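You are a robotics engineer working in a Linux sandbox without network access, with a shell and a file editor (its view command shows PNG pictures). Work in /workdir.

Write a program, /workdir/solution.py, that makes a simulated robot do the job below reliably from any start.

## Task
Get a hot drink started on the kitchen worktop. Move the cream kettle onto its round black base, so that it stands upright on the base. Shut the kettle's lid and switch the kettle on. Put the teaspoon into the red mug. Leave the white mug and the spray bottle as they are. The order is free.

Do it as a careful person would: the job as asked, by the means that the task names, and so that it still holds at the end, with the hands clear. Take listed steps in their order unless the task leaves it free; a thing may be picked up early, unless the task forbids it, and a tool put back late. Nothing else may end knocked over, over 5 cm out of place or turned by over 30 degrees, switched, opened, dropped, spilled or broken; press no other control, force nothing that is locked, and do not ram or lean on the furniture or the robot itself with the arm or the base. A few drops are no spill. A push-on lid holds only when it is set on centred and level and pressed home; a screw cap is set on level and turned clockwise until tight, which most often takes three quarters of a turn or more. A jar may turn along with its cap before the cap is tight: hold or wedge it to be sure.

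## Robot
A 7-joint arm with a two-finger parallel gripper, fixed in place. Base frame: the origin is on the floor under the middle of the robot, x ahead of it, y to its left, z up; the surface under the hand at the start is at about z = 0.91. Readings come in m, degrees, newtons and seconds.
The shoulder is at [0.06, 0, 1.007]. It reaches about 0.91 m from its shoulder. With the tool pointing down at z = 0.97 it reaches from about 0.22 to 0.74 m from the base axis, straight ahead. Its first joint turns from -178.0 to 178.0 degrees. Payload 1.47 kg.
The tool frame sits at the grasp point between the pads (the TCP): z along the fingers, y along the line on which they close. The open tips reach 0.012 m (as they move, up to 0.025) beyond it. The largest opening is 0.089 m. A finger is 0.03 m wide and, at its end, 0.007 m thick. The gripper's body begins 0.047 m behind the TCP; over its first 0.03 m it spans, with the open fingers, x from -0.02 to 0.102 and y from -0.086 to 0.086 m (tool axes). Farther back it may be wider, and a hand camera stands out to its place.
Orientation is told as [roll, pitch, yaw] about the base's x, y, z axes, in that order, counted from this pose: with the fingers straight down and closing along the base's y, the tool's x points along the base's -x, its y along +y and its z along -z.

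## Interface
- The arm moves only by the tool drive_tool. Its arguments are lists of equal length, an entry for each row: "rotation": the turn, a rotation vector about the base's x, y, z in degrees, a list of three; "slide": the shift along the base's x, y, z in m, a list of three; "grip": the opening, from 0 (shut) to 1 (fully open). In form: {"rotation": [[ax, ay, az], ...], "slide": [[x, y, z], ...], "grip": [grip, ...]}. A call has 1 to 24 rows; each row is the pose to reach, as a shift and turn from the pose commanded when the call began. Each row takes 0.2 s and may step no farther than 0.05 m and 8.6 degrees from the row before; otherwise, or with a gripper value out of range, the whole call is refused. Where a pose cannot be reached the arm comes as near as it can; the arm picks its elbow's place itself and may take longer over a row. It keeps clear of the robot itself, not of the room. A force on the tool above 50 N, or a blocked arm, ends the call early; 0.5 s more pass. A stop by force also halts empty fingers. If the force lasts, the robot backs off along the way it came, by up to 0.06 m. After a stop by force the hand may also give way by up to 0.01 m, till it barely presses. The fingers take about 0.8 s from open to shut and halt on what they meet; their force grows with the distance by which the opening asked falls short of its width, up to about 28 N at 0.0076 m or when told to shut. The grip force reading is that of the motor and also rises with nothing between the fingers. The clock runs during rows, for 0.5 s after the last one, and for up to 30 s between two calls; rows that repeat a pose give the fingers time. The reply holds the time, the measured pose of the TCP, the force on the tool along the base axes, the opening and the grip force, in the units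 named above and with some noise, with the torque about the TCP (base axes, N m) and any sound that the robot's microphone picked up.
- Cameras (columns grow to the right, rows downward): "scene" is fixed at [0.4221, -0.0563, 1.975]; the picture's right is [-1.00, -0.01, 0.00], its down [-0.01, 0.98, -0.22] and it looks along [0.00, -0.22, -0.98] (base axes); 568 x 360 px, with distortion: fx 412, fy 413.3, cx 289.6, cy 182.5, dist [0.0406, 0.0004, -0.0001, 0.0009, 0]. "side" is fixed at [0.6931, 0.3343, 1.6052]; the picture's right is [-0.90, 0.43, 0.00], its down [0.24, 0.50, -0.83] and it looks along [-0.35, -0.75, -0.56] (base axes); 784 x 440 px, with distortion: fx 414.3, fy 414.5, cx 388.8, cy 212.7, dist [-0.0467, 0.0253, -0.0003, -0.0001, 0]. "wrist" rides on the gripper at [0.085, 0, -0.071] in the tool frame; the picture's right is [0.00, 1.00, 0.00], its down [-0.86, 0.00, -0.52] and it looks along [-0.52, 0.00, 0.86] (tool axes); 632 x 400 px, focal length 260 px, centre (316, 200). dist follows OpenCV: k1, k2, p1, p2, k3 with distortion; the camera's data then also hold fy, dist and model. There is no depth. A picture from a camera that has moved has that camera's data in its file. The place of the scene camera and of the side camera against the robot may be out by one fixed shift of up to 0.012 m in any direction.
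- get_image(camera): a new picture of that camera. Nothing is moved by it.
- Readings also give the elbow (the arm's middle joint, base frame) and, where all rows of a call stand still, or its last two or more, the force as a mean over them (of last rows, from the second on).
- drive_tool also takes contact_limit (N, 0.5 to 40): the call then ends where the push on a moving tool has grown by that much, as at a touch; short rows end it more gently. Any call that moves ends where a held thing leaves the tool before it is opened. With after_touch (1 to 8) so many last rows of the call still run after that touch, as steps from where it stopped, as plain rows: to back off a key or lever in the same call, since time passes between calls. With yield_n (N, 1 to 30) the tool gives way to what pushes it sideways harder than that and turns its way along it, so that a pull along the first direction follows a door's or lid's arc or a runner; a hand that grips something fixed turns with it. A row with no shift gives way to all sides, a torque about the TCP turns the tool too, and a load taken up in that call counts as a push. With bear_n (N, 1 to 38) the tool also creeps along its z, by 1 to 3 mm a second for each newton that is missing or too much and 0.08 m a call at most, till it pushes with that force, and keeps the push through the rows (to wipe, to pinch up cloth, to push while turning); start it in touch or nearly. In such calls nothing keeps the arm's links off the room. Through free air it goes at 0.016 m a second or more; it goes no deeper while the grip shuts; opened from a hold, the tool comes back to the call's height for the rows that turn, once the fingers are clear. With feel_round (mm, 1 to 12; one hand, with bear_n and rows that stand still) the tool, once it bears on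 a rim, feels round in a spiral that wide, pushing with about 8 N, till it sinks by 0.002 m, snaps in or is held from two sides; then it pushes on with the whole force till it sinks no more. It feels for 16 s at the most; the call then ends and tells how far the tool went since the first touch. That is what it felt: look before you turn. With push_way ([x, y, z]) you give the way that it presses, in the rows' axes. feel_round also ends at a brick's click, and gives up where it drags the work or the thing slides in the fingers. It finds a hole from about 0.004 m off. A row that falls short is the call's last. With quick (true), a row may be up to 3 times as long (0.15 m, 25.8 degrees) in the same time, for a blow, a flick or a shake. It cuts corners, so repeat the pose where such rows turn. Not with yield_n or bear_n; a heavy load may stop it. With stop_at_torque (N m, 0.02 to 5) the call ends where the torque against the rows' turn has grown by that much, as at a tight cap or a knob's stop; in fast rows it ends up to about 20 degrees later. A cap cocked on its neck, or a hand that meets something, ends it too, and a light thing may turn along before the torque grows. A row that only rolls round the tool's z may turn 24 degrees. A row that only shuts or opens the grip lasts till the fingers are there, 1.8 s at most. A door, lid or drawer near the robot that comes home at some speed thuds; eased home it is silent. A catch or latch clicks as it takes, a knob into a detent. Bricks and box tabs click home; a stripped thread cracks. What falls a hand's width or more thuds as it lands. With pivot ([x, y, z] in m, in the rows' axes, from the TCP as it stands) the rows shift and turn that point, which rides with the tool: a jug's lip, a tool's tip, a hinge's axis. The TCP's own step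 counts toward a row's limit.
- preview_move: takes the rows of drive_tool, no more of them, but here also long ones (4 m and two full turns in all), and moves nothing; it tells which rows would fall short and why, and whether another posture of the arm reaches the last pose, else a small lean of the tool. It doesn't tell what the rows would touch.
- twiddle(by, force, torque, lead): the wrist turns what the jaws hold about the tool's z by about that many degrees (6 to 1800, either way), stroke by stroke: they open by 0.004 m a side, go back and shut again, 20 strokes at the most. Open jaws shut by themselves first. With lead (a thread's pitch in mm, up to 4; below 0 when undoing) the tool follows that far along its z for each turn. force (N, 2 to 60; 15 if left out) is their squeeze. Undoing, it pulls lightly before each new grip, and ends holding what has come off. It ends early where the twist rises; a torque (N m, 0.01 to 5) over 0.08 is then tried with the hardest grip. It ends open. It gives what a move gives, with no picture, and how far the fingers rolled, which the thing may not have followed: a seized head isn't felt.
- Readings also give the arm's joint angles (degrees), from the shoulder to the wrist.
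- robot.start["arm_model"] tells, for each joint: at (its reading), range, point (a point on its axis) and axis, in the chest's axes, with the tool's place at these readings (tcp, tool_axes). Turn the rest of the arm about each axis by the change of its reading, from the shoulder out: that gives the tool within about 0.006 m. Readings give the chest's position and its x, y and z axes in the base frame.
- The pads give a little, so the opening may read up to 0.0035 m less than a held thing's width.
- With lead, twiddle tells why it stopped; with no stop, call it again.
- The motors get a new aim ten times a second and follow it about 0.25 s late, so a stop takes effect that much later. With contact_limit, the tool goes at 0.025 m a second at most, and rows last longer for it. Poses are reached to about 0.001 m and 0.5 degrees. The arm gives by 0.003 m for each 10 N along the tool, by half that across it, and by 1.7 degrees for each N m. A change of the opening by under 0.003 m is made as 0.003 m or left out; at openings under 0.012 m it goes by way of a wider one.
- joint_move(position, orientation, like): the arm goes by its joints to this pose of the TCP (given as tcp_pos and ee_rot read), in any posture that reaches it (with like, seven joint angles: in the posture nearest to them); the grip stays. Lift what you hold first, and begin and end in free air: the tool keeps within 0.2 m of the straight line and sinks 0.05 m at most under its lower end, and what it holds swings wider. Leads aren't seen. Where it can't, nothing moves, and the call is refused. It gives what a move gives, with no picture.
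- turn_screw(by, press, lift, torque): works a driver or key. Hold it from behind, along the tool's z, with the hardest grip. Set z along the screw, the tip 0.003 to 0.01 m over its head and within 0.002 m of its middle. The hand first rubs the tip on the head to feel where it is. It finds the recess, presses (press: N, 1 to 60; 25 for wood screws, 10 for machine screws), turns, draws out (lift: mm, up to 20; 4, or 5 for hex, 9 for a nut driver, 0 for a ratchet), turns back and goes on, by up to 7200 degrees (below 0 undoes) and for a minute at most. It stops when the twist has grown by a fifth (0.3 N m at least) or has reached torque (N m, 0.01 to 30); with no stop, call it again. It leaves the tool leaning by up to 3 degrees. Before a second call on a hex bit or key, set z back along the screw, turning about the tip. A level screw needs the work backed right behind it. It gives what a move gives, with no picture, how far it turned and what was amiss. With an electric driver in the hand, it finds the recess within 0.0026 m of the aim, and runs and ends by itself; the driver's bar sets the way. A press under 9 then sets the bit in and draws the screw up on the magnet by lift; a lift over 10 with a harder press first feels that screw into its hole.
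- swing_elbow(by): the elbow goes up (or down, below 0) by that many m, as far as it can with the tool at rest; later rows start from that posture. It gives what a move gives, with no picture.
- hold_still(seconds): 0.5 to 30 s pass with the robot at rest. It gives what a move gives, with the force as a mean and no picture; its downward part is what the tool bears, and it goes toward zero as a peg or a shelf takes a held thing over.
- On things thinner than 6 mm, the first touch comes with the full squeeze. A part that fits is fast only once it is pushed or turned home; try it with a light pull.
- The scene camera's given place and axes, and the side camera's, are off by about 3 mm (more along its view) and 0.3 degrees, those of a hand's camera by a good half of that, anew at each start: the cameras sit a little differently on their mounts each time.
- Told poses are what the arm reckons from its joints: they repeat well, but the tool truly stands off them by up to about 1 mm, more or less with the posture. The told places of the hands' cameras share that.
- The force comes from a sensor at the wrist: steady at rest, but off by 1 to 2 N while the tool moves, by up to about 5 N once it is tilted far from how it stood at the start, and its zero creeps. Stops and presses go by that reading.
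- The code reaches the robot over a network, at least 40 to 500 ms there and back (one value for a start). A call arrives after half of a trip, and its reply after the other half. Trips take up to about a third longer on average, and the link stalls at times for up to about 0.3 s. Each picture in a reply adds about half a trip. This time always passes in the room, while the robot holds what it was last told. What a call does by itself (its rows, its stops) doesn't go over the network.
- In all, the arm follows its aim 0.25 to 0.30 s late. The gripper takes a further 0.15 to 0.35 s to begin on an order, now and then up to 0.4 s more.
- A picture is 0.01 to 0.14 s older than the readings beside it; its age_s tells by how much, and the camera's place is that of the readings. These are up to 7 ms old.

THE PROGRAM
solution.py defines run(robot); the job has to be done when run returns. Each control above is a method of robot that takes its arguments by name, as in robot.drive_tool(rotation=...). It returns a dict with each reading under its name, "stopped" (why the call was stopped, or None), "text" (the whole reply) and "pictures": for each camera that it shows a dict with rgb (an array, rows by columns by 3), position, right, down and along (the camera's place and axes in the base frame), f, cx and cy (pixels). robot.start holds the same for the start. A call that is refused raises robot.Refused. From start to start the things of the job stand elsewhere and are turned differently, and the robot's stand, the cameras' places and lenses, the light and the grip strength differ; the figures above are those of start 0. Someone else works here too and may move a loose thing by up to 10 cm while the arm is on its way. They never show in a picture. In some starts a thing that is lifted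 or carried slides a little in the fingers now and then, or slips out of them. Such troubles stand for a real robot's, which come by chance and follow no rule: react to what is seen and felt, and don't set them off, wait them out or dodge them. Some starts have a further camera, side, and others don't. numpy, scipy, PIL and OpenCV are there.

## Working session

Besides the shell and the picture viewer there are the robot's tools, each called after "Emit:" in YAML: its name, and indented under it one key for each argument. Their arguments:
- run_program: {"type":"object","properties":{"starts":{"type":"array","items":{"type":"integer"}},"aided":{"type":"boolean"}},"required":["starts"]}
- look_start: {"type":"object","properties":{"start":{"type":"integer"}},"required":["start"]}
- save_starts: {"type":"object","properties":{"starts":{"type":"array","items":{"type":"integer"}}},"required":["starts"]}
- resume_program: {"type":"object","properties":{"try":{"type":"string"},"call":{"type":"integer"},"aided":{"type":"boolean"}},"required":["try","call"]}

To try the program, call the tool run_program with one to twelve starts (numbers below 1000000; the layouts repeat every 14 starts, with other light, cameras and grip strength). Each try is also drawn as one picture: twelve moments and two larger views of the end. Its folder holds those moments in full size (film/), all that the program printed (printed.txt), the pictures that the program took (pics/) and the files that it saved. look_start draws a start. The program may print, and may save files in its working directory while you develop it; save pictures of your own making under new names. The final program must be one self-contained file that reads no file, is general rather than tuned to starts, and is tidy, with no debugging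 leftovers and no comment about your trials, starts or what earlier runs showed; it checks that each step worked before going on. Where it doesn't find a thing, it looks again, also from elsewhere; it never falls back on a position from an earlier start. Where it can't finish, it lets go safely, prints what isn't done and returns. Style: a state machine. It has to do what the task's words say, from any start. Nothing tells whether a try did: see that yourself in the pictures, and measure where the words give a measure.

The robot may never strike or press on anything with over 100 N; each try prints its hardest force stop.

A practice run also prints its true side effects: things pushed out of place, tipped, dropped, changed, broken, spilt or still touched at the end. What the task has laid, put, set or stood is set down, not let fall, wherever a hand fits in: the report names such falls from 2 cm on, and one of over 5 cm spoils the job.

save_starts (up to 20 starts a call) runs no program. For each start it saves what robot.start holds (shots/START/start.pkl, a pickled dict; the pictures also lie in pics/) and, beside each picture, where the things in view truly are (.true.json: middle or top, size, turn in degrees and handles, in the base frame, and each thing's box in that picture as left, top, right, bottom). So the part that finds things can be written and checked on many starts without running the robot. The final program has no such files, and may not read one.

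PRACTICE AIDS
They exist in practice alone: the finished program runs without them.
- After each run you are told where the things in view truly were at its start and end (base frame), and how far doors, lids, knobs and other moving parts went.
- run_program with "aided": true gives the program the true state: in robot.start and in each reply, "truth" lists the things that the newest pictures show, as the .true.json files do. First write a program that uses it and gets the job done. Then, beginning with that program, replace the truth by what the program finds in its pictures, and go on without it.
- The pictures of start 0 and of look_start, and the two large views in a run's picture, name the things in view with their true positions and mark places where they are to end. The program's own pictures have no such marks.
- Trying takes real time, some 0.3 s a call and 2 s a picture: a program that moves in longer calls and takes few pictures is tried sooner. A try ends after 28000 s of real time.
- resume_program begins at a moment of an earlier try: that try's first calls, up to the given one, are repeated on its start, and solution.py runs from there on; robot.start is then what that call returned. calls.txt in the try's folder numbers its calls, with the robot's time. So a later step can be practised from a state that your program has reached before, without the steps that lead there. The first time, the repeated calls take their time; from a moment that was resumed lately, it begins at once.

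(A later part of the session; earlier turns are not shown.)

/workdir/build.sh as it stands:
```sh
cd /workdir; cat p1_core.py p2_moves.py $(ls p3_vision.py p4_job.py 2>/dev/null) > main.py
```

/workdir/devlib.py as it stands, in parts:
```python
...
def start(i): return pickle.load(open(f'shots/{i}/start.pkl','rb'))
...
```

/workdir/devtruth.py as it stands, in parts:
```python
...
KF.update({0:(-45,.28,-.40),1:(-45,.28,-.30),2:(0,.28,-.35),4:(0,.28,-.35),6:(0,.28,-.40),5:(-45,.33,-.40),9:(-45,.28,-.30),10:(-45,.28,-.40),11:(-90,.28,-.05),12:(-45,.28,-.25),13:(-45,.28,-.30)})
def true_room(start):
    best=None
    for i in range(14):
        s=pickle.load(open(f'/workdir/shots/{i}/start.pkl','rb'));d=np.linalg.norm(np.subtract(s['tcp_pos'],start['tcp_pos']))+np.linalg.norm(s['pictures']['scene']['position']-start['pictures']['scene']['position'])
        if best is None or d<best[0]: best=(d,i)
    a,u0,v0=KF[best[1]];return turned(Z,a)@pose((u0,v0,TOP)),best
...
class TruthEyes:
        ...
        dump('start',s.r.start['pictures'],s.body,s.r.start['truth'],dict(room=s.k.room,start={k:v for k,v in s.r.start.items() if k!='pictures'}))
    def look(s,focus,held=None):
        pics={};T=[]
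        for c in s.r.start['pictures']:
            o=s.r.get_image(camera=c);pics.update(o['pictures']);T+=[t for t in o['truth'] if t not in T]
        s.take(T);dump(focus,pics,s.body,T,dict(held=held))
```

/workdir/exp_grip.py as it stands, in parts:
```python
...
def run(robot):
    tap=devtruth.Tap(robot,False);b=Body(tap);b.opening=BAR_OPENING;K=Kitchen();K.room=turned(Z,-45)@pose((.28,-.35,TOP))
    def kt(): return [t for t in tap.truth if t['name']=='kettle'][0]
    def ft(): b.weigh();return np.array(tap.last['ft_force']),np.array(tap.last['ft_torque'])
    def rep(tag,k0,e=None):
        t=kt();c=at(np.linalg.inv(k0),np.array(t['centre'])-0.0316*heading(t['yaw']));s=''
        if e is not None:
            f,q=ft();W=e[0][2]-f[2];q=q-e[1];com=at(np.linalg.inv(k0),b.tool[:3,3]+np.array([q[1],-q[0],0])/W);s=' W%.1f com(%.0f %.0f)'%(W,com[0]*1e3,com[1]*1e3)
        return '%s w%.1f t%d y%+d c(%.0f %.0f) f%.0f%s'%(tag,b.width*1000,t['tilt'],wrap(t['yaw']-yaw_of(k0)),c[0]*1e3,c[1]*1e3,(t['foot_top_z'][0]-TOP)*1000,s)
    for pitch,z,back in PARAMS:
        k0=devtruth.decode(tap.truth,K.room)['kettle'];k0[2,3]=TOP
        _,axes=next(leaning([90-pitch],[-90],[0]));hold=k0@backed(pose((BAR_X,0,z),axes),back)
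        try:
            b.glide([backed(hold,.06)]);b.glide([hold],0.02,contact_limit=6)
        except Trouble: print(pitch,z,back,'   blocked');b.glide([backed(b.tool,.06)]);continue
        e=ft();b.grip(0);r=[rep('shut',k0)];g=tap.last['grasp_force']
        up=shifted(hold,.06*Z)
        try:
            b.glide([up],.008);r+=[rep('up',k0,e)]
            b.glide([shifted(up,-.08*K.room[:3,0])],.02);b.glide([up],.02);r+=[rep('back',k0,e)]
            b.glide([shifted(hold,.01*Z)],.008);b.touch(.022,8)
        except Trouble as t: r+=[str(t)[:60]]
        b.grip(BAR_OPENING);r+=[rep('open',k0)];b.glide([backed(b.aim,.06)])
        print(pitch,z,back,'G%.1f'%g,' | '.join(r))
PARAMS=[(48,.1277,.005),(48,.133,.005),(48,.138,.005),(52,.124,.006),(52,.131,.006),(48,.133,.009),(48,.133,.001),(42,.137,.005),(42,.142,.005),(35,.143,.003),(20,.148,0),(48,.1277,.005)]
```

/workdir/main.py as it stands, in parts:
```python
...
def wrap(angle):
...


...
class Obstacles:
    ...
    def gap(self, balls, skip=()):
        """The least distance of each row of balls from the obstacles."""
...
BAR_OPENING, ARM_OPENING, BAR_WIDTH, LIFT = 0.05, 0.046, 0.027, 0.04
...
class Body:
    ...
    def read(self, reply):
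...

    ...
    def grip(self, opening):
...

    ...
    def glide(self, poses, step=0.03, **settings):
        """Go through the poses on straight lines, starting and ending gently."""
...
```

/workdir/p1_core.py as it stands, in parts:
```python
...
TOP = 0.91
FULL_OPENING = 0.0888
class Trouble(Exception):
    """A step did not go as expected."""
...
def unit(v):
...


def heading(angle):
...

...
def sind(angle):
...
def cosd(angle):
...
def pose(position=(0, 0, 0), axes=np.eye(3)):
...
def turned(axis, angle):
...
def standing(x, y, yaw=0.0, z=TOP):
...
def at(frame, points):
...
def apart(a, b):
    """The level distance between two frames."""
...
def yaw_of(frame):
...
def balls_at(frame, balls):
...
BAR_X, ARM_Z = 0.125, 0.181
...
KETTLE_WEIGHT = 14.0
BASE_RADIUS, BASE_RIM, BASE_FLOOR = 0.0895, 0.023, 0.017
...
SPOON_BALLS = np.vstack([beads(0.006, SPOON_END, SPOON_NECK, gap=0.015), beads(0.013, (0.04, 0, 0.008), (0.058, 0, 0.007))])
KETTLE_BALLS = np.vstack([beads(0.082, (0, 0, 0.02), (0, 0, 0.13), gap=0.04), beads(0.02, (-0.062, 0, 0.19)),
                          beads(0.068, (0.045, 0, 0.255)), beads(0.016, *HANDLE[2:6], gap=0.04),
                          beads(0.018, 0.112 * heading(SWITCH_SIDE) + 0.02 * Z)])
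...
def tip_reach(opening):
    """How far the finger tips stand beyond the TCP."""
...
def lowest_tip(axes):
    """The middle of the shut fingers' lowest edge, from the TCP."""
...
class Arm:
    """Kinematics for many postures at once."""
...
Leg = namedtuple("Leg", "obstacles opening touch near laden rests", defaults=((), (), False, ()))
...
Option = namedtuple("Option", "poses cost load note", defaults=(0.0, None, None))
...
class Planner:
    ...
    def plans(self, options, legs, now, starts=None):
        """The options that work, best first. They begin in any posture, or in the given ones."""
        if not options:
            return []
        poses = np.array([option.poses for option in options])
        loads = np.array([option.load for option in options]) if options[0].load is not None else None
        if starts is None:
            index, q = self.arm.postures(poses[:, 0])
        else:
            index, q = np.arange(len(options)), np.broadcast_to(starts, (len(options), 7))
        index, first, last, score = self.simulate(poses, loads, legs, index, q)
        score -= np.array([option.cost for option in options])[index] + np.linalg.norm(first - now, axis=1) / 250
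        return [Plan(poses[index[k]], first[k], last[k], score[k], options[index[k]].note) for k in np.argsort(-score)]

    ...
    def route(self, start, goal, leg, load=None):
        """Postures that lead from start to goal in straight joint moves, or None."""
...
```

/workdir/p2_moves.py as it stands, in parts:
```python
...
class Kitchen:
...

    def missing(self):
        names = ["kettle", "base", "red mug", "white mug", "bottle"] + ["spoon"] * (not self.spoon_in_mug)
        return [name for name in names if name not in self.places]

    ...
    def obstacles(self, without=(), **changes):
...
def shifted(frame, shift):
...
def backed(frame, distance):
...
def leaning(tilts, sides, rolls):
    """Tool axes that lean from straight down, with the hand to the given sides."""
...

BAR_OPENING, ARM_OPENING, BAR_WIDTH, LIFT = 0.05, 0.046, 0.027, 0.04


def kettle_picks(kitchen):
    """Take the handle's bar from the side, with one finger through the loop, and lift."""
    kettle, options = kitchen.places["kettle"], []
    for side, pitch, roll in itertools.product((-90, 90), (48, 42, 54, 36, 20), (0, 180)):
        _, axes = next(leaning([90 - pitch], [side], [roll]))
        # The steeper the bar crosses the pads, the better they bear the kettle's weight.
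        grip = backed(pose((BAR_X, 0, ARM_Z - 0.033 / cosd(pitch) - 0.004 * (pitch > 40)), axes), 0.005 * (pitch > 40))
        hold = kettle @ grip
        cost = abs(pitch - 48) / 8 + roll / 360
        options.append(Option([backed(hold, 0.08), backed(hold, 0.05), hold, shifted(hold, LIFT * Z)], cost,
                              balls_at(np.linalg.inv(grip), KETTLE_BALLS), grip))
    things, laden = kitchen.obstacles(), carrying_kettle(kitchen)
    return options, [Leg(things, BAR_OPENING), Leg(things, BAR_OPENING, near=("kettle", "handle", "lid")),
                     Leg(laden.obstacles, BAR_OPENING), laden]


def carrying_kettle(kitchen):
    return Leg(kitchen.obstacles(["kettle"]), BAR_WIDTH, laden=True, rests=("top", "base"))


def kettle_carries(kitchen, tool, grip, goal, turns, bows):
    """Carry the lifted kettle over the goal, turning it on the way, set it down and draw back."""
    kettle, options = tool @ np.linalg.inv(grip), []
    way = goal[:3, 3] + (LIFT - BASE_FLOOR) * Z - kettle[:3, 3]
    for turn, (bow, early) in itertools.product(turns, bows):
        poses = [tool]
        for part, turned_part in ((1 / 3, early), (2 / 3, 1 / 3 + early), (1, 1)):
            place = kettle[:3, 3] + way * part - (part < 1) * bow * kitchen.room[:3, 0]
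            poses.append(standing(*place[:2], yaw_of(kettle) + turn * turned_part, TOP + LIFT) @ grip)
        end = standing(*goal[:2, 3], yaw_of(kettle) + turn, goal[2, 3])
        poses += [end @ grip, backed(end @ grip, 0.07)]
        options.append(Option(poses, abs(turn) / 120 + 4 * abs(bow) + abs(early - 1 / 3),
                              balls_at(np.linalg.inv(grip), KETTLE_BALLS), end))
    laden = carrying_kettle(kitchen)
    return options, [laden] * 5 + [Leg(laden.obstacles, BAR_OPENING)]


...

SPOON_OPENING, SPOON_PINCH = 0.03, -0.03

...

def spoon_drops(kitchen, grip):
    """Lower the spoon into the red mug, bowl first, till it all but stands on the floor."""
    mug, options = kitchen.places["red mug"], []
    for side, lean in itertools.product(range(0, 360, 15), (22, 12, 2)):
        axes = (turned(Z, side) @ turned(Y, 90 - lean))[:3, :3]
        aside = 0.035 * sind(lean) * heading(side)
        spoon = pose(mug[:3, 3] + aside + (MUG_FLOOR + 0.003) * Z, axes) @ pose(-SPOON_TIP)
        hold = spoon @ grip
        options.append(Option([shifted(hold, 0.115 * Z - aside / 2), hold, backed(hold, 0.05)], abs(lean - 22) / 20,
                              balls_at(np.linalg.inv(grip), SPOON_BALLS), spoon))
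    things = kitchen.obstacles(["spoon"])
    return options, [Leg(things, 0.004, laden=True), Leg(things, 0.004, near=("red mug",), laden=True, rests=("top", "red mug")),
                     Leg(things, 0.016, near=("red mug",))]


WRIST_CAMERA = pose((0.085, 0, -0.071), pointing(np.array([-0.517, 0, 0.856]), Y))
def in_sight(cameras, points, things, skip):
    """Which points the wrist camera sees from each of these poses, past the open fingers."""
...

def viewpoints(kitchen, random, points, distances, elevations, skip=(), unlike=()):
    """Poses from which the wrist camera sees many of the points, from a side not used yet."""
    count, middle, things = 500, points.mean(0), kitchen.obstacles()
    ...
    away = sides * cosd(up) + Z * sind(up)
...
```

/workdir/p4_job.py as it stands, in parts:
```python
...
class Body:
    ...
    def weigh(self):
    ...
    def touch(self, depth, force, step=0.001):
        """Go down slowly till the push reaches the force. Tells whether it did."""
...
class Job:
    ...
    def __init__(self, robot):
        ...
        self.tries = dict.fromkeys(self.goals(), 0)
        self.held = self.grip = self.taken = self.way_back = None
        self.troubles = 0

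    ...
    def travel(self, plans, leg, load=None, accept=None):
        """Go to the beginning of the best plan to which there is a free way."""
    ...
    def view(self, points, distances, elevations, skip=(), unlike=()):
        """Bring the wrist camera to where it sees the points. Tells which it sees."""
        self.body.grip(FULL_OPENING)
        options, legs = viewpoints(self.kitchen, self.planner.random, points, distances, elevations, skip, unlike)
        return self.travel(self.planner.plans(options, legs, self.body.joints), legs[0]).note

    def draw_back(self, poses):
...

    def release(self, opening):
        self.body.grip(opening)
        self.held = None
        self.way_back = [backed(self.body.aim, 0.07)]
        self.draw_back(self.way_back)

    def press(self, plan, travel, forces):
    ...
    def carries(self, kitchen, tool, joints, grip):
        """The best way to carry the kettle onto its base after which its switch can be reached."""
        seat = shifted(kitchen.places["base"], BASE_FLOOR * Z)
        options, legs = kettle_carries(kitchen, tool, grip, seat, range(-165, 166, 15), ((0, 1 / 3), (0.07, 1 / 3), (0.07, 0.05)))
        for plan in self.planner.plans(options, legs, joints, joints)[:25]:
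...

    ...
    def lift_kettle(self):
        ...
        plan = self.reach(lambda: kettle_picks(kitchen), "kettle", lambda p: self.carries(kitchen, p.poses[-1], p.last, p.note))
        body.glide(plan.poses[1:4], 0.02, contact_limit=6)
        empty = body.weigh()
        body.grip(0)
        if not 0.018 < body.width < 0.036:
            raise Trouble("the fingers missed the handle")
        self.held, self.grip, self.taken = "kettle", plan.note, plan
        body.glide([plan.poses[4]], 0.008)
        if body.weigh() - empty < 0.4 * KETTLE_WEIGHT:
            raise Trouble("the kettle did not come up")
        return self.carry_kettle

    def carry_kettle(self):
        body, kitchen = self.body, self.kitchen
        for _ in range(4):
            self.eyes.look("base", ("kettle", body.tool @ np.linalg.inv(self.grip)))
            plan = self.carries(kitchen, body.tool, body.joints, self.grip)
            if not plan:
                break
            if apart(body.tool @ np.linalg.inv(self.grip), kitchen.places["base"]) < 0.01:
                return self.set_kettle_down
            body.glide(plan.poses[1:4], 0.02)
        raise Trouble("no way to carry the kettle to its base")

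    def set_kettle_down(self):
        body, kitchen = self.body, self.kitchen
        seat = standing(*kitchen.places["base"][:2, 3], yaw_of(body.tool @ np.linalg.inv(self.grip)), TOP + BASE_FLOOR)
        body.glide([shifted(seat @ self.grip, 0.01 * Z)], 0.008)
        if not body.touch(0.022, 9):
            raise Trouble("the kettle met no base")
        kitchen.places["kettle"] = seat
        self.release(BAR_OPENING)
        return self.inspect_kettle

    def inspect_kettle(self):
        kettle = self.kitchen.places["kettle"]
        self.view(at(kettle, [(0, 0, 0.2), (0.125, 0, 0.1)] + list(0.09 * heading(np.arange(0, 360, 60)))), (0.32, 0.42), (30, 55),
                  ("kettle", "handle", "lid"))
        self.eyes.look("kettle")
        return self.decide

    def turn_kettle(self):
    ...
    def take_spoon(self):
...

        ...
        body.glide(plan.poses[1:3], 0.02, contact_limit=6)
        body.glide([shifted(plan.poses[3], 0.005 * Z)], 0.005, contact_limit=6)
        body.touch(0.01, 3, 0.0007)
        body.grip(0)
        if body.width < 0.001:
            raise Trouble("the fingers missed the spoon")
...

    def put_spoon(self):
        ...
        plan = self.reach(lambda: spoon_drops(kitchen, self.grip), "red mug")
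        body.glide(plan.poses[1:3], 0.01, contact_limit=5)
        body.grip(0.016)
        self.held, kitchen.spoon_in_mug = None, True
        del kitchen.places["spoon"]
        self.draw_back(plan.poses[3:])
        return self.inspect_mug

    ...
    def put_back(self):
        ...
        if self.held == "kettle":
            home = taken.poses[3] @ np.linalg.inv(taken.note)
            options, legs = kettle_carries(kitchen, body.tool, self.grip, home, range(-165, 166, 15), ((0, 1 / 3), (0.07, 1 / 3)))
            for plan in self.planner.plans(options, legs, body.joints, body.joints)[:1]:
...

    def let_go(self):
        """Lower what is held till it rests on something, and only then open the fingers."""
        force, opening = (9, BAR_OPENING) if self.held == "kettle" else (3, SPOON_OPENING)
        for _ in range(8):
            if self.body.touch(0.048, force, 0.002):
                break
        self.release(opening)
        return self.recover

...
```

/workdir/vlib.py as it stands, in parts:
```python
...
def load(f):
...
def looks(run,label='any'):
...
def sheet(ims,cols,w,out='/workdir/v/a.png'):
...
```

Emit:
resume_program:
  try: "021_start7"
  call: 155
  aided: true

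```text
start 7: the program ran to its end; ended at 434 s after 136 calls; force stops 0; side effects: none; picture: runs/023_start7/film.png
truly, at the start (base frame, m): kettle middle [0.508, -0.411, 1.008], turned -135.0 degrees; kettle base top [0.205, -0.519, 0.927], turned -110.0 degrees; kettle lid middle [0.493, -0.427, 1.166], turned to 81.9 degrees (shut 0.0, open 82.0); kettle switch middle [0.423, -0.36, 0.932], turned to -0.0 degrees (shut 0.0, open 14.0); teaspoon middle [0.368, -0.117, 0.917], turned -165.0 degrees; mug middle [0.635, -0.252, 0.957], turned -146.0 degrees
truly, at the end (base frame, m): kettle middle [0.53, -0.467, 1.008], turned -153.0 degrees; kettle base top [0.205, -0.519, 0.927], turned -110.0 degrees; kettle lid middle [0.555, -0.455, 1.109], turned to -0.0 degrees (shut 0.0, open 82.0); kettle switch middle [0.464, -0.392, 0.932], turned to 0.0 degrees (shut 0.0, open 14.0); teaspoon middle [0.368, -0.117, 0.917], turned -165.0 degrees; mug middle [0.635, -0.252, 0.957], turned -146.0 degrees; second socket switch middle [0.611, -0.632, 1.167], turned to 7.0 degrees (shut -7.0, open 7.0); socket switch middle [0.632, -0.611, 1.167], turned to -7.0 degrees (shut -7.0, open 7.0); kettle base middle [0.205, -0.519, 0.921], turned -110.0 degrees; mug middle [0.455, -0.205, 0.957], turned -105.0 degrees; spray bottle middle [0.714, -0.36, 1.045], turned -135.0 degrees; top drawer middle [0.352, -0.392, 0.787], slid to 0.0 (shut 0.0, open 0.475); tea bag middle [0.319, -0.205, 0.915]; spray bottle trigger middle [0.74, -0.335, 1.135], turned to -0.0 degrees (shut 0.0, open 20.0)
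truly, parts that move: kettle lid turns from 0 (shut) to 82 (open) degrees: 81.9 at the start, -0 to 81.9 on the way, -0 at the end; kettle switch turns from 0 (shut) to 14 (open) degrees: -0 at the start, -0 to -0 on the way, 0 at the end; spray bottle trigger turns from 0 (shut) to 20 (open) degrees: -0 at the start, -0 to -0 on the way, -0 at the end; top drawer slides from 0 (shut) to 475 (open) mm: 0 at the start, 0 to 0 on the way, 0 at the end; socket switch turns from -7 (shut) to 7 (open) degrees: -7 at the start, -7 to -7 on the way, -7 at the end; second socket switch turns from -7 (shut) to 7 (open) degrees: 7 at the start, 7 to 7 on the way, 7 at the end; second drawer slides from 0 (shut) to 475 (open) mm: 0 at the start, 0 to 0 on the way, 0 at the end
48 0.1277 0.005 G21.7 shut w24.7 t0 y+0 c(0 0) f0 | up w31.5 t8 y+2 c(5 -5) f29 W14.0 com(25 -3) | back w31.9 t8 y+1 c(6 -2) f30 W13.4 com(26 1) | open w50.5 t0 y-2 c(2 3) f0
48 0.133 0.005 G22.1 shut w24.7 t0 y+0 c(1 -1) f0 | up w29.3 t5 y+3 c(2 -8) f40 W14.4 com(27 -12) | back w29.6 t5 y+2 c(4 -5) f40 W14.0 com(24 -9) | open w50.2 t0 y+0 c(2 -2) f0
48 0.138 0.005 G20.8 shut w25.1 t1 y+0 c(2 1) f-1 | up w26.2 t3 y+4 c(1 -10) f57 W13.8 com(15 -10) | back w27.0 t2 y+2 c(2 -5) f58 W13.5 com(16 -10) | open w49.0 t0 y+4 c(0 -6) f0
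52 0.124 0.006    blocked
52 0.131 0.006    blocked
48 0.133 0.009 G22.3 shut w24.3 t0 y+0 c(-0 0) f0 | up w31.9 t12 y-6 c(10 12) f16 W13.5 com(26 12) | back w26.2 t20 y-25 c(22 53) f-12 W8.9 com(69 18) | open w50.2 t0 y-29 c(17 76) f0
48 0.133 0.001 G21.3 shut w24.7 t0 y+0 c(1 -0) f0 | up w31.2 t7 y+2 c(8 -6) f29 W14.3 com(25 0) | back w31.2 t7 y+1 c(6 -2) f32 W15.0 com(26 0) | open w49.8 t0 y+0 c(2 2) f0
42 0.137 0.005 G21.6 shut w23.9 t1 y+0 c(1 1) f-1 | up w27.7 t5 y+4 c(5 -11) f43 W13.9 com(23 -11) | back w27.7 t5 y+4 c(5 -11) f43 W14.3 com(27 -15) | open w49.8 t0 y+1 c(3 -2) f0
42 0.142 0.005 G21.3 shut w24.3 t1 y+1 c(2 -0) f-1 | up w26.2 t5 y+5 c(4 -11) f51 W13.7 com(20 -11) | back w27.4 t4 y+4 c(3 -11) f51 W13.2 com(17 -6) | open w50.2 t0 y+7 c(1 -4) f0
35 0.143 0.003 G21.7 shut w24.3 t0 y+0 c(2 0) f-1 | up w27.7 t5 y+4 c(5 -11) f44 W13.3 com(21 -5) | back w28.1 t5 y+4 c(6 -11) f43 W13.5 com(26 -8) | open w50.5 t0 y+2 c(2 -2) f0
20 0.148 0 G22.1 shut w27.0 t1 y+0 c(4 0) f-1 | up w30.4 t5 y+2 c(8 -5) f45 W14.3 com(31 -10) | back w30.8 t5 y+1 c(8 -3) f43 W14.1 com(33 -10) | open w49.8 t0 y+0 c(4 0) f0
48 0.1277 0.005 G22.0 shut w24.7 t0 y+0 c(1 -0) f0 | up w33.1 t10 y+0 c(6 -1) f23 W14.0 com(29 -4) | back w34.6 t11 y-1 c(8 2) f18 W14.0 com(28 -3) | open w50.2 t0 y-1 c(1 4) f0
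```

```bash
cd /workdir && python3 - <<'E'
s=open('exp_grip.py').read()
s=s.replace("b.glide([backed(hold,.06)]);b.glide([hold],0.02,contact_limit=6)","low=shifted(hold,-.008*Z);b.glide([backed(low,.06)]);b.glide([low],0.02,contact_limit=6)")
s=s.replace("e=ft();b.grip(0)","e=ft();b.glide([hold],.008);b.grip(0)")
s=s.replace("shifted(up,-.08*K.room[:3,0])","shifted(up,-.08*K.room[:3,1])")
s=s.replace("b.grip(BAR_OPENING);r+=[rep('open',k0)];b.glide([backed(b.aim,.06)])","b.grip(BAR_OPENING);r+=[rep('open',k0)];low=shifted(b.aim,-.006*Z);b.glide([low,backed(low,.06)]);r+=[rep('out',k0)]")
s=s[:s.index('PARAMS=[')]+"PARAMS=[(48,.138,.002),(48,.141,.002),(48,.144,.002),(48,.141,-.001),(48,.141,.005),(45,.143,.002),(42,.146,.001),(42,.149,.001),(35,.15,0),(25,.152,-.002),(48,.147,.002)]\n"
open('exp_grip.py','w').write(s)
E
cp exp_grip.py solution.py
```

```text
(no output)
```

Emit:
resume_program:
  try: "021_start7"
  call: 155
  aided: true

```text
start 7: the program ran to its end; ended at 465 s after 154 calls; force stops 0; side effects: none; picture: runs/024_start7/film.png
truly, at the start (base frame, m): kettle middle [0.508, -0.411, 1.008], turned -135.0 degrees; kettle base top [0.205, -0.519, 0.927], turned -110.0 degrees; kettle lid middle [0.493, -0.427, 1.166], turned to 81.9 degrees (shut 0.0, open 82.0); kettle switch middle [0.423, -0.36, 0.932], turned to -0.0 degrees (shut 0.0, open 14.0); teaspoon middle [0.368, -0.117, 0.917], turned -165.0 degrees; mug middle [0.635, -0.252, 0.957], turned -146.0 degrees
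truly, at the end (base frame, m): kettle middle [0.583, -0.481, 1.008], turned -155.0 degrees; kettle base top [0.205, -0.519, 0.927], turned -110.0 degrees; kettle lid middle [0.609, -0.47, 1.109], turned to -0.0 degrees (shut 0.0, open 82.0); kettle switch middle [0.521, -0.403, 0.932], turned to 0.0 degrees (shut 0.0, open 14.0); teaspoon middle [0.368, -0.117, 0.917], turned -165.0 degrees; mug middle [0.635, -0.252, 0.957], turned -146.0 degrees; second socket switch middle [0.611, -0.632, 1.167], turned to 7.0 degrees (shut -7.0, open 7.0); socket switch middle [0.632, -0.611, 1.167], turned to -7.0 degrees (shut -7.0, open 7.0); kettle base middle [0.205, -0.519, 0.921], turned -110.0 degrees; spray bottle middle [0.714, -0.36, 1.045], turned -135.0 degrees; mug middle [0.46, -0.219, 0.957], turned -95.0 degrees; spray bottle trigger middle [0.74, -0.335, 1.135], turned to -0.0 degrees (shut 0.0, open 20.0); top drawer middle [0.352, -0.392, 0.787], slid to 0.0 (shut 0.0, open 0.475); tea bag middle [0.319, -0.205, 0.915]
truly, parts that move: kettle lid turns from 0 (shut) to 82 (open) degrees: 81.9 at the start, -0 to 81.9 on the way, -0 at the end; kettle switch turns from 0 (shut) to 14 (open) degrees: -0 at the start, -0 to -0 on the way, 0 at the end; second socket switch turns from -7 (shut) to 7 (open) degrees: 7 at the start, 7 to 7 on the way, 7 at the end; socket switch turns from -7 (shut) to 7 (open) degrees: -7 at the start, -7 to -7 on the way, -7 at the end; top drawer slides from 0 (shut) to 475 (open) mm: 0 at the start, 0 to 0 on the way, 0 at the end; spray bottle trigger turns from 0 (shut) to 20 (open) degrees: -0 at the start, -0 to -0 on the way, -0 at the end; second drawer slides from 0 (shut) to 475 (open) mm: 0 at the start, 0 to 0 on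 the way, 0 at the end
48 0.138 0.002 G21.0 shut w25.5 t1 y+0 c(1 1) f-1 | up w26.2 t2 y+3 c(1 -6) f58 W15.4 com(19 -6) | back w26.2 t2 y+3 c(1 -6) f58 W15.0 com(20 1) | open w49.8 t0 y+3 c(-1 -6) f0 | out w50.2 t0 y+3 c(-3 -6) f0
48 0.141 0.002 G20.8 shut w26.2 t1 y+1 c(1 1) f-1 | up w27.4 t2 y+4 c(3 -8) f57 W14.8 com(18 -1) | back w27.4 t2 y+4 c(2 -7) f57 W14.8 com(16 3) | open w50.5 t0 y+4 c(-1 -5) f0 | out w50.5 t0 y+3 c(-2 -4) f0
48 0.144 0.002 G21.0 shut w27.7 t1 y+1 c(2 -0) f-1 | up w28.5 t2 y+3 c(2 -5) f57 W15.3 com(20 -8) | back w28.5 t2 y+3 c(3 -5) f57 W15.8 com(22 -7) | open w50.2 t0 y+3 c(1 -3) f0 | out w50.2 t0 y+3 c(-0 -3) f0
48 0.141 -0.001 G21.6 shut w24.7 t1 y+0 c(0 3) f-1 | up w25.5 t1 y+1 c(1 0) f60 W15.3 com(11 6) | back w25.8 t1 y+1 c(0 1) f59 W15.5 com(17 3) | open w50.5 t0 y+2 c(1 -1) f0 | out w50.5 t0 y+2 c(1 -1) f0
48 0.141 0.005 G20.7 shut w27.4 t0 y+0 c(2 -1) f-1 | up w28.1 t2 y+2 c(3 -5) f58 W13.8 com(18 -3) | back w28.1 t2 y+2 c(2 -6) f59 W14.3 com(22 -4) | open w49.0 t0 y+1 c(-1 -2) f0 | out w49.8 t0 y+1 c(-1 -2) f0
45 0.143 0.002 G20.8 shut w27.4 t1 y+1 c(2 -0) f-1 | up w28.5 t2 y+2 c(2 -4) f58 W14.5 com(17 2) | back w28.5 t2 y+1 c(3 -3) f58 W14.4 com(18 -1) | open w49.8 t0 y+2 c(2 -4) f0 | out w50.2 t0 y+2 c(2 -4) f0
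42 0.146 0.001 G21.2 shut w28.1 t1 y+0 c(2 0) f-1 | up w28.9 t1 y+1 c(3 -2) f60 W13.4 com(19 -0) | back w29.3 t1 y+1 c(3 -2) f59 W13.6 com(19 -1) | open w49.8 t0 y+1 c(1 -1) f0 | out w49.8 t0 y+1 c(1 -1) f0
42 0.149 0.001 G21.4 shut w27.7 t2 y-2 c(3 8) f-2 | up w30.4 t6 y-2 c(6 3) f46 W14.4 com(29 -4) | back w31.5 t8 y-4 c(7 8) f37 W14.4 com(31 1) | open w50.2 t0 y+3 c(4 23) f0 | out w50.5 t0 y+3 c(4 23) f0
35 0.15 0 G21.6 shut w28.1 t0 y-2 c(4 7) f-1 | up w29.3 t4 y+2 c(4 -5) f56 W13.8 com(21 -11) | back w30.0 t4 y+1 c(4 -3) f52 W13.6 com(23 -4) | open w50.2 t0 y+2 c(3 2) f0 | out w50.2 t0 y+2 c(3 2) f0
25 0.152 -0.002 G21.7 shut w28.1 t1 y+1 c(4 1) f-1 | up w30.4 t4 y+3 c(7 -6) f48 W13.6 com(23 -7) | back w30.8 t4 y+3 c(7 -6) f49 W13.7 com(26 -9) | open w49.8 t0 y+0 c(4 1) f0 | out w49.8 t0 y+0 c(4 1) f0
48 0.147 0.002 G21.4 shut w27.0 t1 y-2 c(2 10) f-2 | up w29.3 t21 y-23 c(24 50) f-12 W11.8 com(63 31) | back w25.8 t19 y-36 c(36 78) f-9 W8.1 com(52 49) | open w50.2 t0 y-40 c(31 101) f0 | out w50.2 t0 y-40 c(31 101) f0
```

```bash
cd /workdir
python3 - <<'E'
s=open('p2_moves.py').read()
a=s.index('def kettle_picks');b=s.index('def carrying_kettle')
s=s[:a]+'''def kettle_picks(kitchen):
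    """Take the handle's bar from the side, with one finger through the loop, and lift.

    The weight is borne best where the bar crosses the pads steeply and the top of the handle lies on that finger.
    """
    kettle, options = kitchen.places["kettle"], []
    for side, pitch, roll in itertools.product((-90, 90), (48, 42, 35, 25), (0, 180)):
        _, axes = next(leaning([90 - pitch], [side], [roll]))
        grip = pose((BAR_X, 0, ARM_Z - 0.0278 / cosd(pitch)), axes)
        hold = kettle @ grip
        below = shifted(hold, -0.008 * Z)
        options.append(Option([backed(below, 0.085), backed(below, 0.055), below, hold, shifted(hold, LIFT * Z)],
                              (48 - pitch) / 10 + roll / 360, balls_at(np.linalg.inv(grip), KETTLE_BALLS), grip))
    things, laden = kitchen.obstacles(), carrying_kettle(kitchen)
    in_loop = Leg(laden.obstacles, BAR_OPENING)
    return options, [Leg(things, BAR_OPENING), Leg(things, BAR_OPENING, near=("kettle", "handle", "lid")), in_loop, in_loop, laden]


'''+s[b:]
s=s.replace('''def kettle_carries(kitchen, tool, grip, goal, turns, bows):
    """Carry the lifted kettle over the goal, turning it on the way, set it down and draw back."""
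    kettle, options = tool @ np.linalg.inv(grip), []
    way = goal[:3, 3] + (LIFT - BASE_FLOOR) * Z - kettle[:3, 3]
    for turn, (bow, early) in itertools.product(turns, bows):''','''def out_of_loop(tool):
    below = shifted(tool, -0.006 * Z)
    return [below, backed(below, 0.075)]


def kettle_carries(kitchen, tool, grip, goal):
    """Carry the lifted kettle over the goal, turning it on the way, set it down and draw back."""
    kettle, options = tool @ np.linalg.inv(grip), []
    way = goal[:3, 3] - kettle[:3, 3]
    for turn, (bow, early) in itertools.product(range(-165, 166, 15), ((0, 1 / 3), (0.07, 1 / 3), (0.07, 0.05))):''')
s=s.replace("yaw_of(kettle) + turn * turned_part, TOP + LIFT) @ grip)","yaw_of(kettle) + turn * turned_part, kettle[2, 3]) @ grip)")
s=s.replace("poses += [end @ grip, backed(end @ grip, 0.07)]","poses += [end @ grip, out_of_loop(end @ grip)[1]]")
s=s.replace("BAR_OPENING, ARM_OPENING, BAR_WIDTH, LIFT = 0.05, 0.046, 0.027, 0.04","BAR_OPENING, ARM_OPENING, BAR_WIDTH, LIFT = 0.05, 0.046, 0.027, 0.038")
a=s.index('SPOON_OPENING, SPOON_PINCH');b=s.index('def spoon_drops')
s=s[:a]+'''SPOON_OPENING, SPOON_NARROW = 0.03, 0.016


def spoon_picks(kitchen):
    """Pinch the spoon's handle with the finger tips on the worktop, and lift."""
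    spoon, options = kitchen.places["spoon"], []
    for (tilt, axes), skew, bank in itertools.product(leaning((15, 5, 27, -6), [180], (0, 180)), (0, -13, 13), (0, -9, 9, -17, 17)):
        axes = turned(X, bank)[:3, :3] @ axes
        # Fingers that lean sideways need more height, which the handle has nearer the bowl.
        pinch = pose((-0.016 + 0.0006 * abs(bank)) * X)
        hand = pose(np.r_[-tip_reach(0) * axes[:2, 2], -lowest_tip(axes)[2]], axes)
        hold = shifted(spoon @ pinch @ turned(Z, skew) @ hand, SPOON_OPENING / 2 * abs(sind(bank)) * Z)
        options.append(Option([shifted(hold, 0.07 * Z), shifted(hold, 0.018 * Z), hold, shifted(hold, 0.05 * Z)],
                              abs(tilt - 15) / 20 + abs(skew) / 10 + abs(bank) / 7,
                              balls_at(np.linalg.inv(pinch @ hand), SPOON_BALLS), pinch @ hand))
    things = kitchen.obstacles(["spoon"])
    low = Leg(things, SPOON_OPENING, touch=("top",))
    return options, [Leg(things, SPOON_OPENING), low, low, Leg(things, 0.004, touch=("top",), laden=True, rests=("top",))]


'''+s[b:]
s=s.replace('Leg(things, 0.016, near=("red mug",))]','Leg(things, SPOON_NARROW, near=("red mug",))]')
a=s.index('def viewpoints')
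s=s[:a]+'''def viewpoints(kitchen, planner, points, distances, elevations, skip=(), unlike=()):
    """Poses from which the wrist camera sees many of the points, from a side not used yet."""
    count, random, things = 3000, planner.random, kitchen.obstacles()
    up, sides = random.uniform(*elevations, (count, 1)), heading(random.uniform(0, 360, count))
    away = sides * cosd(up) + Z * sind(up)
    right = unit(np.cross(away, random.normal(size=(count, 3))))
    cameras = np.tile(np.eye(4), (count, 1, 1))
    cameras[:, :3] = np.stack([right, np.cross(right, away), -away, points.mean(0) + away * random.uniform(*distances, (count, 1))], 2)
    cameras = cameras @ turned(X, -13)
    tools = cameras @ np.linalg.inv(WRIST_CAMERA)
    wrists = np.linalg.norm(tools[:, :3, 3] - 0.25 * tools[:, :3, 2] - planner.arm.shoulder, axis=1)
    near = np.flatnonzero((wrists > 0.25) & (wrists < 0.66))[:600]
    cameras, tools = cameras[near], tools[near]
    seen = in_sight(cameras, points, things, skip)
    costs = 5 * (1 - seen.mean(1))
    for place in unlike:
        costs += 2 * np.maximum(0, 1 - np.linalg.norm(cameras[:, :3, 3] - place, axis=1) / 0.2)
    return [Option([tools[k]], costs[k]) for k in np.argsort(costs)[:300]], [Leg(things, FULL_OPENING)]
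'''
open('p2_moves.py','w').write(s)

s=open('p1_core.py').read()
s=s.replace("np.linalg.norm(first - now, axis=1) / 250","np.linalg.norm(first - now, axis=1) / 150")
open('p1_core.py','w').write(s)

s=open('p4_job.py').read()
s=s.replace('''        """Bring the wrist camera to where it sees the points. Tells which it sees."""''','''        """Bring the wrist camera to where it sees the points."""''')
s=s.replace("viewpoints(self.kitchen, self.planner.random, points","viewpoints(self.kitchen, self.planner, points")
s=s.replace("        return self.travel(self.planner.plans(options, legs, self.body.joints), legs[0]).note","        self.travel(self.planner.plans(options, legs, self.body.joints), legs[0])")
s=s.replace("kettle_carries(kitchen, tool, grip, seat, range(-165, 166, 15), ((0, 1 / 3), (0.07, 1 / 3), (0.07, 0.05)))","kettle_carries(kitchen, tool, grip, seat)")
s=s.replace("kettle_carries(kitchen, body.tool, self.grip, home, range(-165, 166, 15), ((0, 1 / 3), (0.07, 1 / 3)))","kettle_carries(kitchen, body.aim, self.grip, home)")
s=s.replace("home = taken.poses[3] @","home = taken.poses[4] @")
a=s.index('        body.glide(plan.poses[1:4], 0.02, contact_limit=6)\n        empty');b=s.index('    def inspect_kettle')
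s=s[:a]+'''        body.glide(plan.poses[1:4], 0.02, contact_limit=6)
        empty = body.weigh()
        self.way_back = [plan.poses[3], plan.poses[1]]
        body.glide([plan.poses[4]], 0.008)
        body.grip(0)
        if not 0.018 < body.width < 0.036:
            body.grip(BAR_OPENING)
            raise Trouble("the fingers missed the handle")
        self.held, self.grip, self.taken, self.taken_width = "kettle", plan.note, plan, body.width
        body.glide([plan.poses[5]], 0.008)
        if body.weigh() - empty < 0.4 * KETTLE_WEIGHT:
            raise Trouble("the kettle did not come up")
        return self.carry_kettle

    def carry_kettle(self):
        body, kitchen = self.body, self.kitchen
        for _ in range(6):
            self.grip = self.eyes.look_past_kettle(self.grip)
            # A kettle that sags pushes the fingers apart. Its foot has to clear the base's rim all the same.
            kettle = body.aim @ np.linalg.inv(self.grip)
            rise = TOP + LIFT + np.clip(4 * (body.width - self.taken_width - 0.001), 0, 0.035) - kettle[2, 3]
            if rise > 0.003:
                body.glide([shifted(body.aim, rise * Z)], 0.008)
            if apart(kettle, kitchen.place("base")) < 0.012:
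                return self.set_kettle_down
            plan = self.carries(kitchen, body.aim, body.joints, self.grip)
            if not plan:
                break
            body.glide(plan.poses[1:3 if apart(kettle, kitchen.place("base")) > 0.2 else 4], 0.016)
        raise Trouble("no way to carry the kettle to its base")

    def set_kettle_down(self):
        body, kitchen = self.body, self.kitchen
        kettle = body.aim @ np.linalg.inv(self.grip)
        seat = standing(*kitchen.places["base"][:2, 3], yaw_of(kettle), TOP + BASE_FLOOR)
        body.glide([shifted(seat, (kettle[2, 3] - seat[2, 3] - 0.008) * Z) @ self.grip], 0.008)
        if not body.touch(body.aim[2, 3] - (seat @ self.grip)[2, 3] + 0.011, 10):
            raise Trouble("the kettle met no base")
        kitchen.places["kettle"] = seat
        self.release()
        return self.inspect_kettle

'''+s[b:]
s=s.replace('''    def release(self, opening):
        self.body.grip(opening)
        self.held = None
        self.way_back = [backed(self.body.aim, 0.07)]
        self.draw_back(self.way_back)
''','''    def release(self):
        body = self.body
        body.grip(BAR_OPENING if self.held == "kettle" else SPOON_NARROW)
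        self.way_back = out_of_loop(body.aim) if self.held == "kettle" else [backed(body.aim, 0.05)]
        self.held = None
        self.draw_back(self.way_back)
''')
s=s.replace('''        force, opening = (9, BAR_OPENING) if self.held == "kettle" else (3, SPOON_OPENING)
        for _ in range(8):
            if self.body.touch(0.048, force, 0.002):
                break
        self.release(opening)''','''        for _ in range(8):
            if self.body.touch(0.048, 9 if self.held == "kettle" else 3, 0.002):
                break
        self.release()''')
s=s.replace('''        body.glide([shifted(plan.poses[3], 0.005 * Z)], 0.005, contact_limit=6)
        body.touch(0.01, 3, 0.0007)
        body.grip(0)
        if body.width < 0.001:''','''        body.glide([shifted(plan.poses[3], 0.005 * Z)], 0.005, contact_limit=4)
        body.touch(0.01, 3, 0.0007)
        body.grip(SPOON_NARROW)
        if abs(body.aim[2, 1]) > 0.08:
            body.touch(0.004, 2, 0.0007)
        body.grip(0)
        if body.width < 0.005:
            body.grip(SPOON_NARROW)''')
s=s.replace('''        body.glide(plan.poses[1:3], 0.01, contact_limit=5)
        body.grip(0.016)
        self.held, kitchen.spoon_in_mug = None, True
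        del kitchen.places["spoon"]
        self.draw_back(plan.poses[3:])
''','''        mug = kitchen.places["red mug"]
        body.glide(plan.poses[1:3], 0.01, contact_limit=5)
        self.eyes.look("red mug")
        if apart(mug, kitchen.place("red mug")) > 0.02:
            self.draw_back(self.way_back)
            return self.put_spoon
        kitchen.spoon_in_mug = True
        del kitchen.places["spoon"]
        self.release()
''')
s=s.replace("self.held = self.grip = self.taken = self.way_back = None","self.held = self.grip = self.taken = self.taken_width = self.way_back = None")
open('p4_job.py','w').write(s)
s=open('p2_moves.py').read()
s=s.replace('''    def missing(self):''','''    def place(self, name):
        if name not in self.places:
            raise Trouble(f"the {name} is not in sight")
        return self.places[name]

    def missing(self):''')
import re
s=re.sub(r'= kitchen\.places\[("[a-z ]+")\], \[\]',r'= kitchen.place(\1), []',s)
open('p2_moves.py','w').write(s)
s=open('devtruth.py').read()
s=s.replace("    def look(s,focus,held=None):","    def look_past_kettle(s,grip):\n        s.look('base',('kettle',s.body.tool@np.linalg.inv(grip)));return grip\n    def look(s,focus,held=None):")
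s=s.replace("d=np.linalg.norm(np.subtract(s['tcp_pos'],start['tcp_pos']))+np.linalg.norm(s['pictures']['scene']['position']-start['pictures']['scene']['position'])","g=lambda T:np.array([t['centre'] for t in T if t['name']=='teaspoon'][0]);d=np.linalg.norm(g(TRUE0[i])-g(start['truth']))")
s=s.replace("def true_room(start):","import json,glob\nTRUE0={i:[t for f in glob.glob(f'/workdir/shots/{i}/pics/*.true.json') for t in (lambda j:j if isinstance(j,list) else j.get('things',j.get('truth')))(json.load(open(f)))] for i in range(14)}\ndef true_room(start):")
open('devtruth.py','w').write(s)
E
bash build.sh; cat > t14.py <<'E'
from t9 import *
import devtruth
for i in range(14):
    s=start(i);P=Planner(Arm(s));q=np.array(s['joint angles']);K=kitchen(i);o=[];stands=[];t=time.time()
    for count,middle in enumerate((.22,.58)*3):
        spots=[(x,middle+y,z) for x in (.03,.2,.37,.54) for y in (-.2,0,.2) for z in (.01,.03+.3*x)]
        op,legs=viewpoints(K,P,at(K.room,spots),(.46,.6),(50,85),tuple(K.places)+('handle','lid'),stands)
        pl=P.plans(op,legs,q)
        for k,p in enumerate(pl[:10]):
            r=P.route(q,p.first,legs[0])
            if r: break
        else: o+=['FAIL%d'%len(pl)];continue
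        cam=p.poses[0]@WRIST_CAMERA;o+=['%d/%d d%d s%.0f'%(k,len(pl),sum(np.abs(b-a).max() for a,b in zip([q]+r,r)),100*in_sight(cam[None],at(K.room,spots),K.obstacles(),tuple(K.places)+('handle','lid')).mean())];q=p.first;stands.append(cam[:3,3])
    sp=P.plans(*spoon_picks(K),q);g=sp[0].note
    print(i,'%.0fs'%(time.time()-t),' | '.join(o),'spoon',len(sp),np.round(g[:3,2],2),len(P.plans(*spoon_drops(K,g),q)))
E
OMP_NUM_THREADS=1 python3 t14.py; OMP_NUM_THREADS=1 python3 t11.py 1 2 11 12
```

```text
0 3s 0/1196 d22 s92 | 0/1228 d59 s96 | 0/1221 d28 s96 | 0/1171 d47 s96 | 0/1243 d42 s88 | 0/1183 d105 s88 spoon 664 [ 0.26 -0.   -0.97] 159
1 3s 0/1098 d28 s92 | 0/1330 d68 s96 | 0/1218 d23 s96 | 0/1295 d61 s96 | 0/1228 d79 s92 | 0/1325 d158 s96 spoon 770 [ 0.26 -0.   -0.97] 45
2 3s 0/1178 d18 s88 | 0/1260 d20 s92 | 0/1278 d57 s92 | 0/1232 d27 s96 | 0/1155 d81 s88 | 0/1166 d37 s96 spoon 349 [-0.1   0.   -0.99] 0
3 3s 0/1161 d18 s92 | 0/1288 d62 s96 | 0/1173 d32 s96 | 0/1247 d63 s88 | 0/1208 d55 s88 | 0/1221 d105 s92 spoon 352 [ 0.09 -0.   -1.  ] 99
4 3s 0/1176 d23 s88 | 0/1259 d20 s92 | 0/1278 d57 s92 | 0/1231 d27 s96 | 0/1154 d81 s88 | 0/1166 d37 s96 spoon 656 [ 0.26 -0.   -0.97] 163
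5 3s 0/1212 d101 s92 | 0/1361 d23 s92 | 0/1142 d62 s92 | 0/1364 d31 s96 | 0/1186 d62 s92 | 0/1339 d19 s75 spoon 831 [ 0.26 -0.   -0.97] 175
6 3s 0/1232 d32 s88 | 0/1222 d95 s96 | 0/1306 d47 s96 | 0/1173 d31 s92 | 0/1241 d43 s88 | 0/1130 d29 s88 spoon 140 [ 0.26 -0.28 -0.92] 0
7 3s 0/1160 d14 s92 | 0/1230 d62 s96 | 0/1203 d33 s96 | 0/1279 d70 s88 | 0/1192 d25 s92 | 0/1227 d54 s88 spoon 466 [ 0.09 -0.   -1.  ] 34
8 3s 0/1160 d71 s92 | 0/1312 d24 s92 | 0/1207 d72 s92 | 0/1316 d23 s96 | 0/1201 d107 s96 | 0/1274 d51 s88 spoon 771 [ 0.26 -0.   -0.97] 76
9 4s 0/1098 d23 s92 | 0/1348 d59 s96 | 0/1208 d27 s96 | 0/1314 d75 s88 | 0/1184 d26 s83 | 0/1252 d51 s83 spoon 639 [ 0.26 -0.   -0.97] 72
10 3s 0/1196 d21 s92 | 0/1223 d37 s96 | 0/1218 d51 s88 | 0/1154 d36 s96 | 0/1252 d66 s83 | 0/1177 d40 s88 spoon 427 [ 0.26 -0.   -0.97] 177
11 2s 0/1205 d26 s96 | 0/698 d25 s92 | 0/1210 d83 s96 | 0/673 d58 s96 | 0/1250 d19 s79 | 0/806 d34 s96 spoon 164 [-0.1   0.   -0.99] 0
12 3s 0/1091 d25 s92 | 0/1355 d68 s96 | 0/1191 d27 s96 | 0/1375 d50 s96 | 0/1228 d42 s92 | 0/1287 d110 s88 spoon 394 [ 0.26 -0.   -0.97] 98
13 4s 0/1098 d22 s92 | 0/1358 d50 s96 | 0/1210 d29 s96 | 0/1315 d58 s88 | 0/1155 d43 s88 | 0/1303 d54 s79 spoon 807 [ 0.26 -0.   -0.97] 93
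1 23 2s {'pitch 48 from -90 cam +1': (True, '-0.2', '1.2 turn 0'), 'pitch 48 from -90 cam -1': (True, '-0.5', '0.7 turn 0')}
2 12 12s {'pitch 48 from 90 cam -1': (False, '0.1', None), 'pitch 48 from 90 cam +1': (True, '0.2', '2.1 turn 105'), 'pitch 42 from 90 cam -1': (False, '-0.3', None), 'pitch 42 from 90 cam +1': (True, '-0.5', '2.0 turn 105')}
11 15 2s {'pitch 42 from -90 cam +1': (True, '-1.0', '0.3 turn -15'), 'pitch 35 from -90 cam +1': (True, '-1.2', '0.9 turn -15')}
12 25 1s {'pitch 48 from -90 cam +1': (True, '-0.1', '0.7 turn -30'), 'pitch 48 from -90 cam -1': (True, '-0.5', '0.5 turn -30')}
```

```bash
cd /workdir && cat > t15.py <<'E'
from t9 import *
def first(K,P,q):
    sp=P.plans(*spoon_picks(K),q);v={};seen=set()
    for p in sp:
        key=p.note.tobytes();seen.add(p.poses.tobytes())
        if key not in v: v[key]=len(P.plans(*spoon_drops(K,p.note),p.last))
        if v[key]>5:
            z=p.note[:3,2];sk=wrap(yaw_of(p.poses[2]@np.linalg.inv(p.note))-yaw_of(K.places['spoon']))
            return 't%d b%d s%d r%d n%d/%d d%d'%(round(np.degrees(np.arctan2(z[0],-z[2]))),round(np.degrees(np.arctan2(z[1],-z[2]))),round(sk),p.note[0,0]>0,len(seen),len(v),v[key])
    return 'NONE(%d,%d)'%(len(sp),len(v))
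if __name__=='__main__':
  rng=np.random.default_rng(1)
  for i in map(int,sys.argv[1:]):
    s=start(i);P=Planner(Arm(s));q=np.array(s['joint angles']);K=kitchen(i);K.places['kettle']=shifted(K.places['base'],.017*Z);K.lid=0;t=time.time()
    o=[first(K,P,q)];s0=K.places['spoon']
    while len(o)<6:
        K.places['spoon']=shifted(s0,heading(rng.uniform(0,360))*rng.uniform(.05,.1));u=at(np.linalg.inv(K.room),K.places['spoon'][:3,3])
        if u[0]<.04 or u[1]>.73 or K.obstacles(['spoon']).gap(balls_at(K.places['spoon'],SPOON_BALLS)[None],('top',))[0]<.02: continue
        o+=[first(K,P,q)]
    print(i,'%.0fs'%(time.time()-t),' | '.join(o),flush=True)
E
export OMP_NUM_THREADS=1; (python3 t15.py 0 1 2 3 4 5 6 > v/o1.txt &  python3 t15.py 7 8 9 10 11 12 13 > v/o2.txt; wait); cat v/o1.txt v/o2.txt
```

```text
0 6s t15 b0 s0 r1 n1/1 d125 | t15 b0 s0 r0 n1/1 d172 | NONE(0,0) | t15 b0 s0 r0 n1/1 d172 | NONE(7,2) | t5 b0 s0 r1 n1/1 d60
1 7s t5 b0 s0 r0 n1/1 d24 | t15 b0 s0 r0 n1/1 d73 | t15 b0 s0 r0 n1/1 d73 | t5 b0 s0 r1 n4/4 d10 | t15 b0 s-13 r0 n2/2 d73 | t5 b0 s0 r1 n1/1 d10
2 5s t5 b0 s0 r1 n2/2 d6 | t15 b0 s0 r1 n1/1 d46 | t15 b0 s0 r1 n1/1 d46 | t15 b0 s0 r1 n1/1 d46 | t15 b0 s0 r1 n1/1 d46 | t15 b0 s0 r1 n1/1 d46
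3 5s t5 b0 s0 r1 n1/1 d99 | t5 b0 s0 r1 n1/1 d99 | t5 b0 s0 r1 n1/1 d99 | t15 b0 s0 r1 n1/1 d184 | t15 b0 s0 r1 n1/1 d184 | t5 b0 s0 r1 n2/2 d99
4 9s t15 b0 s0 r1 n1/1 d163 | t15 b0 s0 r1 n1/1 d163 | t15 b0 s0 r1 n1/1 d163 | t15 b0 s0 r1 n1/1 d163 | t15 b0 s0 r1 n1/1 d163 | t15 b-9 s-13 r1 n7/7 d84
5 8s t15 b0 s0 r0 n1/1 d185 | t15 b0 s0 r0 n1/1 d185 | t15 b0 s0 r0 n1/1 d185 | t15 b0 s0 r0 n1/1 d185 | t15 b0 s0 r0 n1/1 d185 | t15 b0 s0 r0 n1/1 d185
6 11s t27 b-9 s-13 r1 n5/5 d119 | NONE(253,15) | t15 b0 s0 r1 n1/1 d106 | t15 b0 s0 r1 n1/1 d106 | t5 b0 s0 r1 n2/2 d50 | t5 b0 s0 r1 n2/2 d50
7 6s t5 b0 s0 r1 n1/1 d37 | t15 b0 s0 r0 n1/1 d109 | t15 b0 s0 r0 n1/1 d109 | t15 b0 s0 r0 n1/1 d109 | t5 b0 s0 r1 n1/1 d37 | t15 b0 s0 r1 n1/1 d85
8 7s t15 b0 s0 r0 n1/1 d102 | t15 b0 s0 r0 n1/1 d102 | t15 b0 s0 r0 n1/1 d102 | t15 b0 s0 r0 n1/1 d102 | t15 b0 s0 r0 n1/1 d102 | t15 b0 s0 r0 n1/1 d102
9 6s t15 b0 s0 r1 n1/1 d76 | t27 b0 s0 r1 n1/1 d110 | t15 b0 s0 r1 n1/1 d76 | t27 b0 s0 r1 n1/1 d110 | t15 b0 s0 r1 n1/1 d76 | t15 b0 s0 r1 n1/1 d76
10 8s t15 b0 s0 r0 n1/1 d197 | t15 b0 s0 r0 n1/1 d197 | t15 b0 s0 r0 n1/1 d197 | t27 b0 s0 r0 n1/1 d308 | NONE(84,5) | t15 b0 s0 r0 n1/1 d197
11 6s t5 b0 s0 r0 n2/2 d6 | NONE(42,6) | t5 b0 s0 r1 n1/1 d6 | NONE(66,10) | NONE(27,6) | t15 b-9 s-13 r0 n8/8 d11
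12 5s t15 b0 s0 r0 n1/1 d101 | t15 b0 s0 r0 n1/1 d101 | t15 b0 s0 r0 n1/1 d101 | t15 b0 s0 r0 n1/1 d101 | t15 b0 s0 r0 n1/1 d101 | t15 b0 s0 r0 n1/1 d101
13 8s t15 b0 s0 r1 n1/1 d99 | t15 b0 s0 r1 n1/1 d99 | t15 b0 s0 r1 n1/1 d99 | t15 b0 s0 r1 n1/1 d99 | t15 b0 s0 r1 n1/1 d99 | t15 b0 s0 r1 n1/1 d99
```

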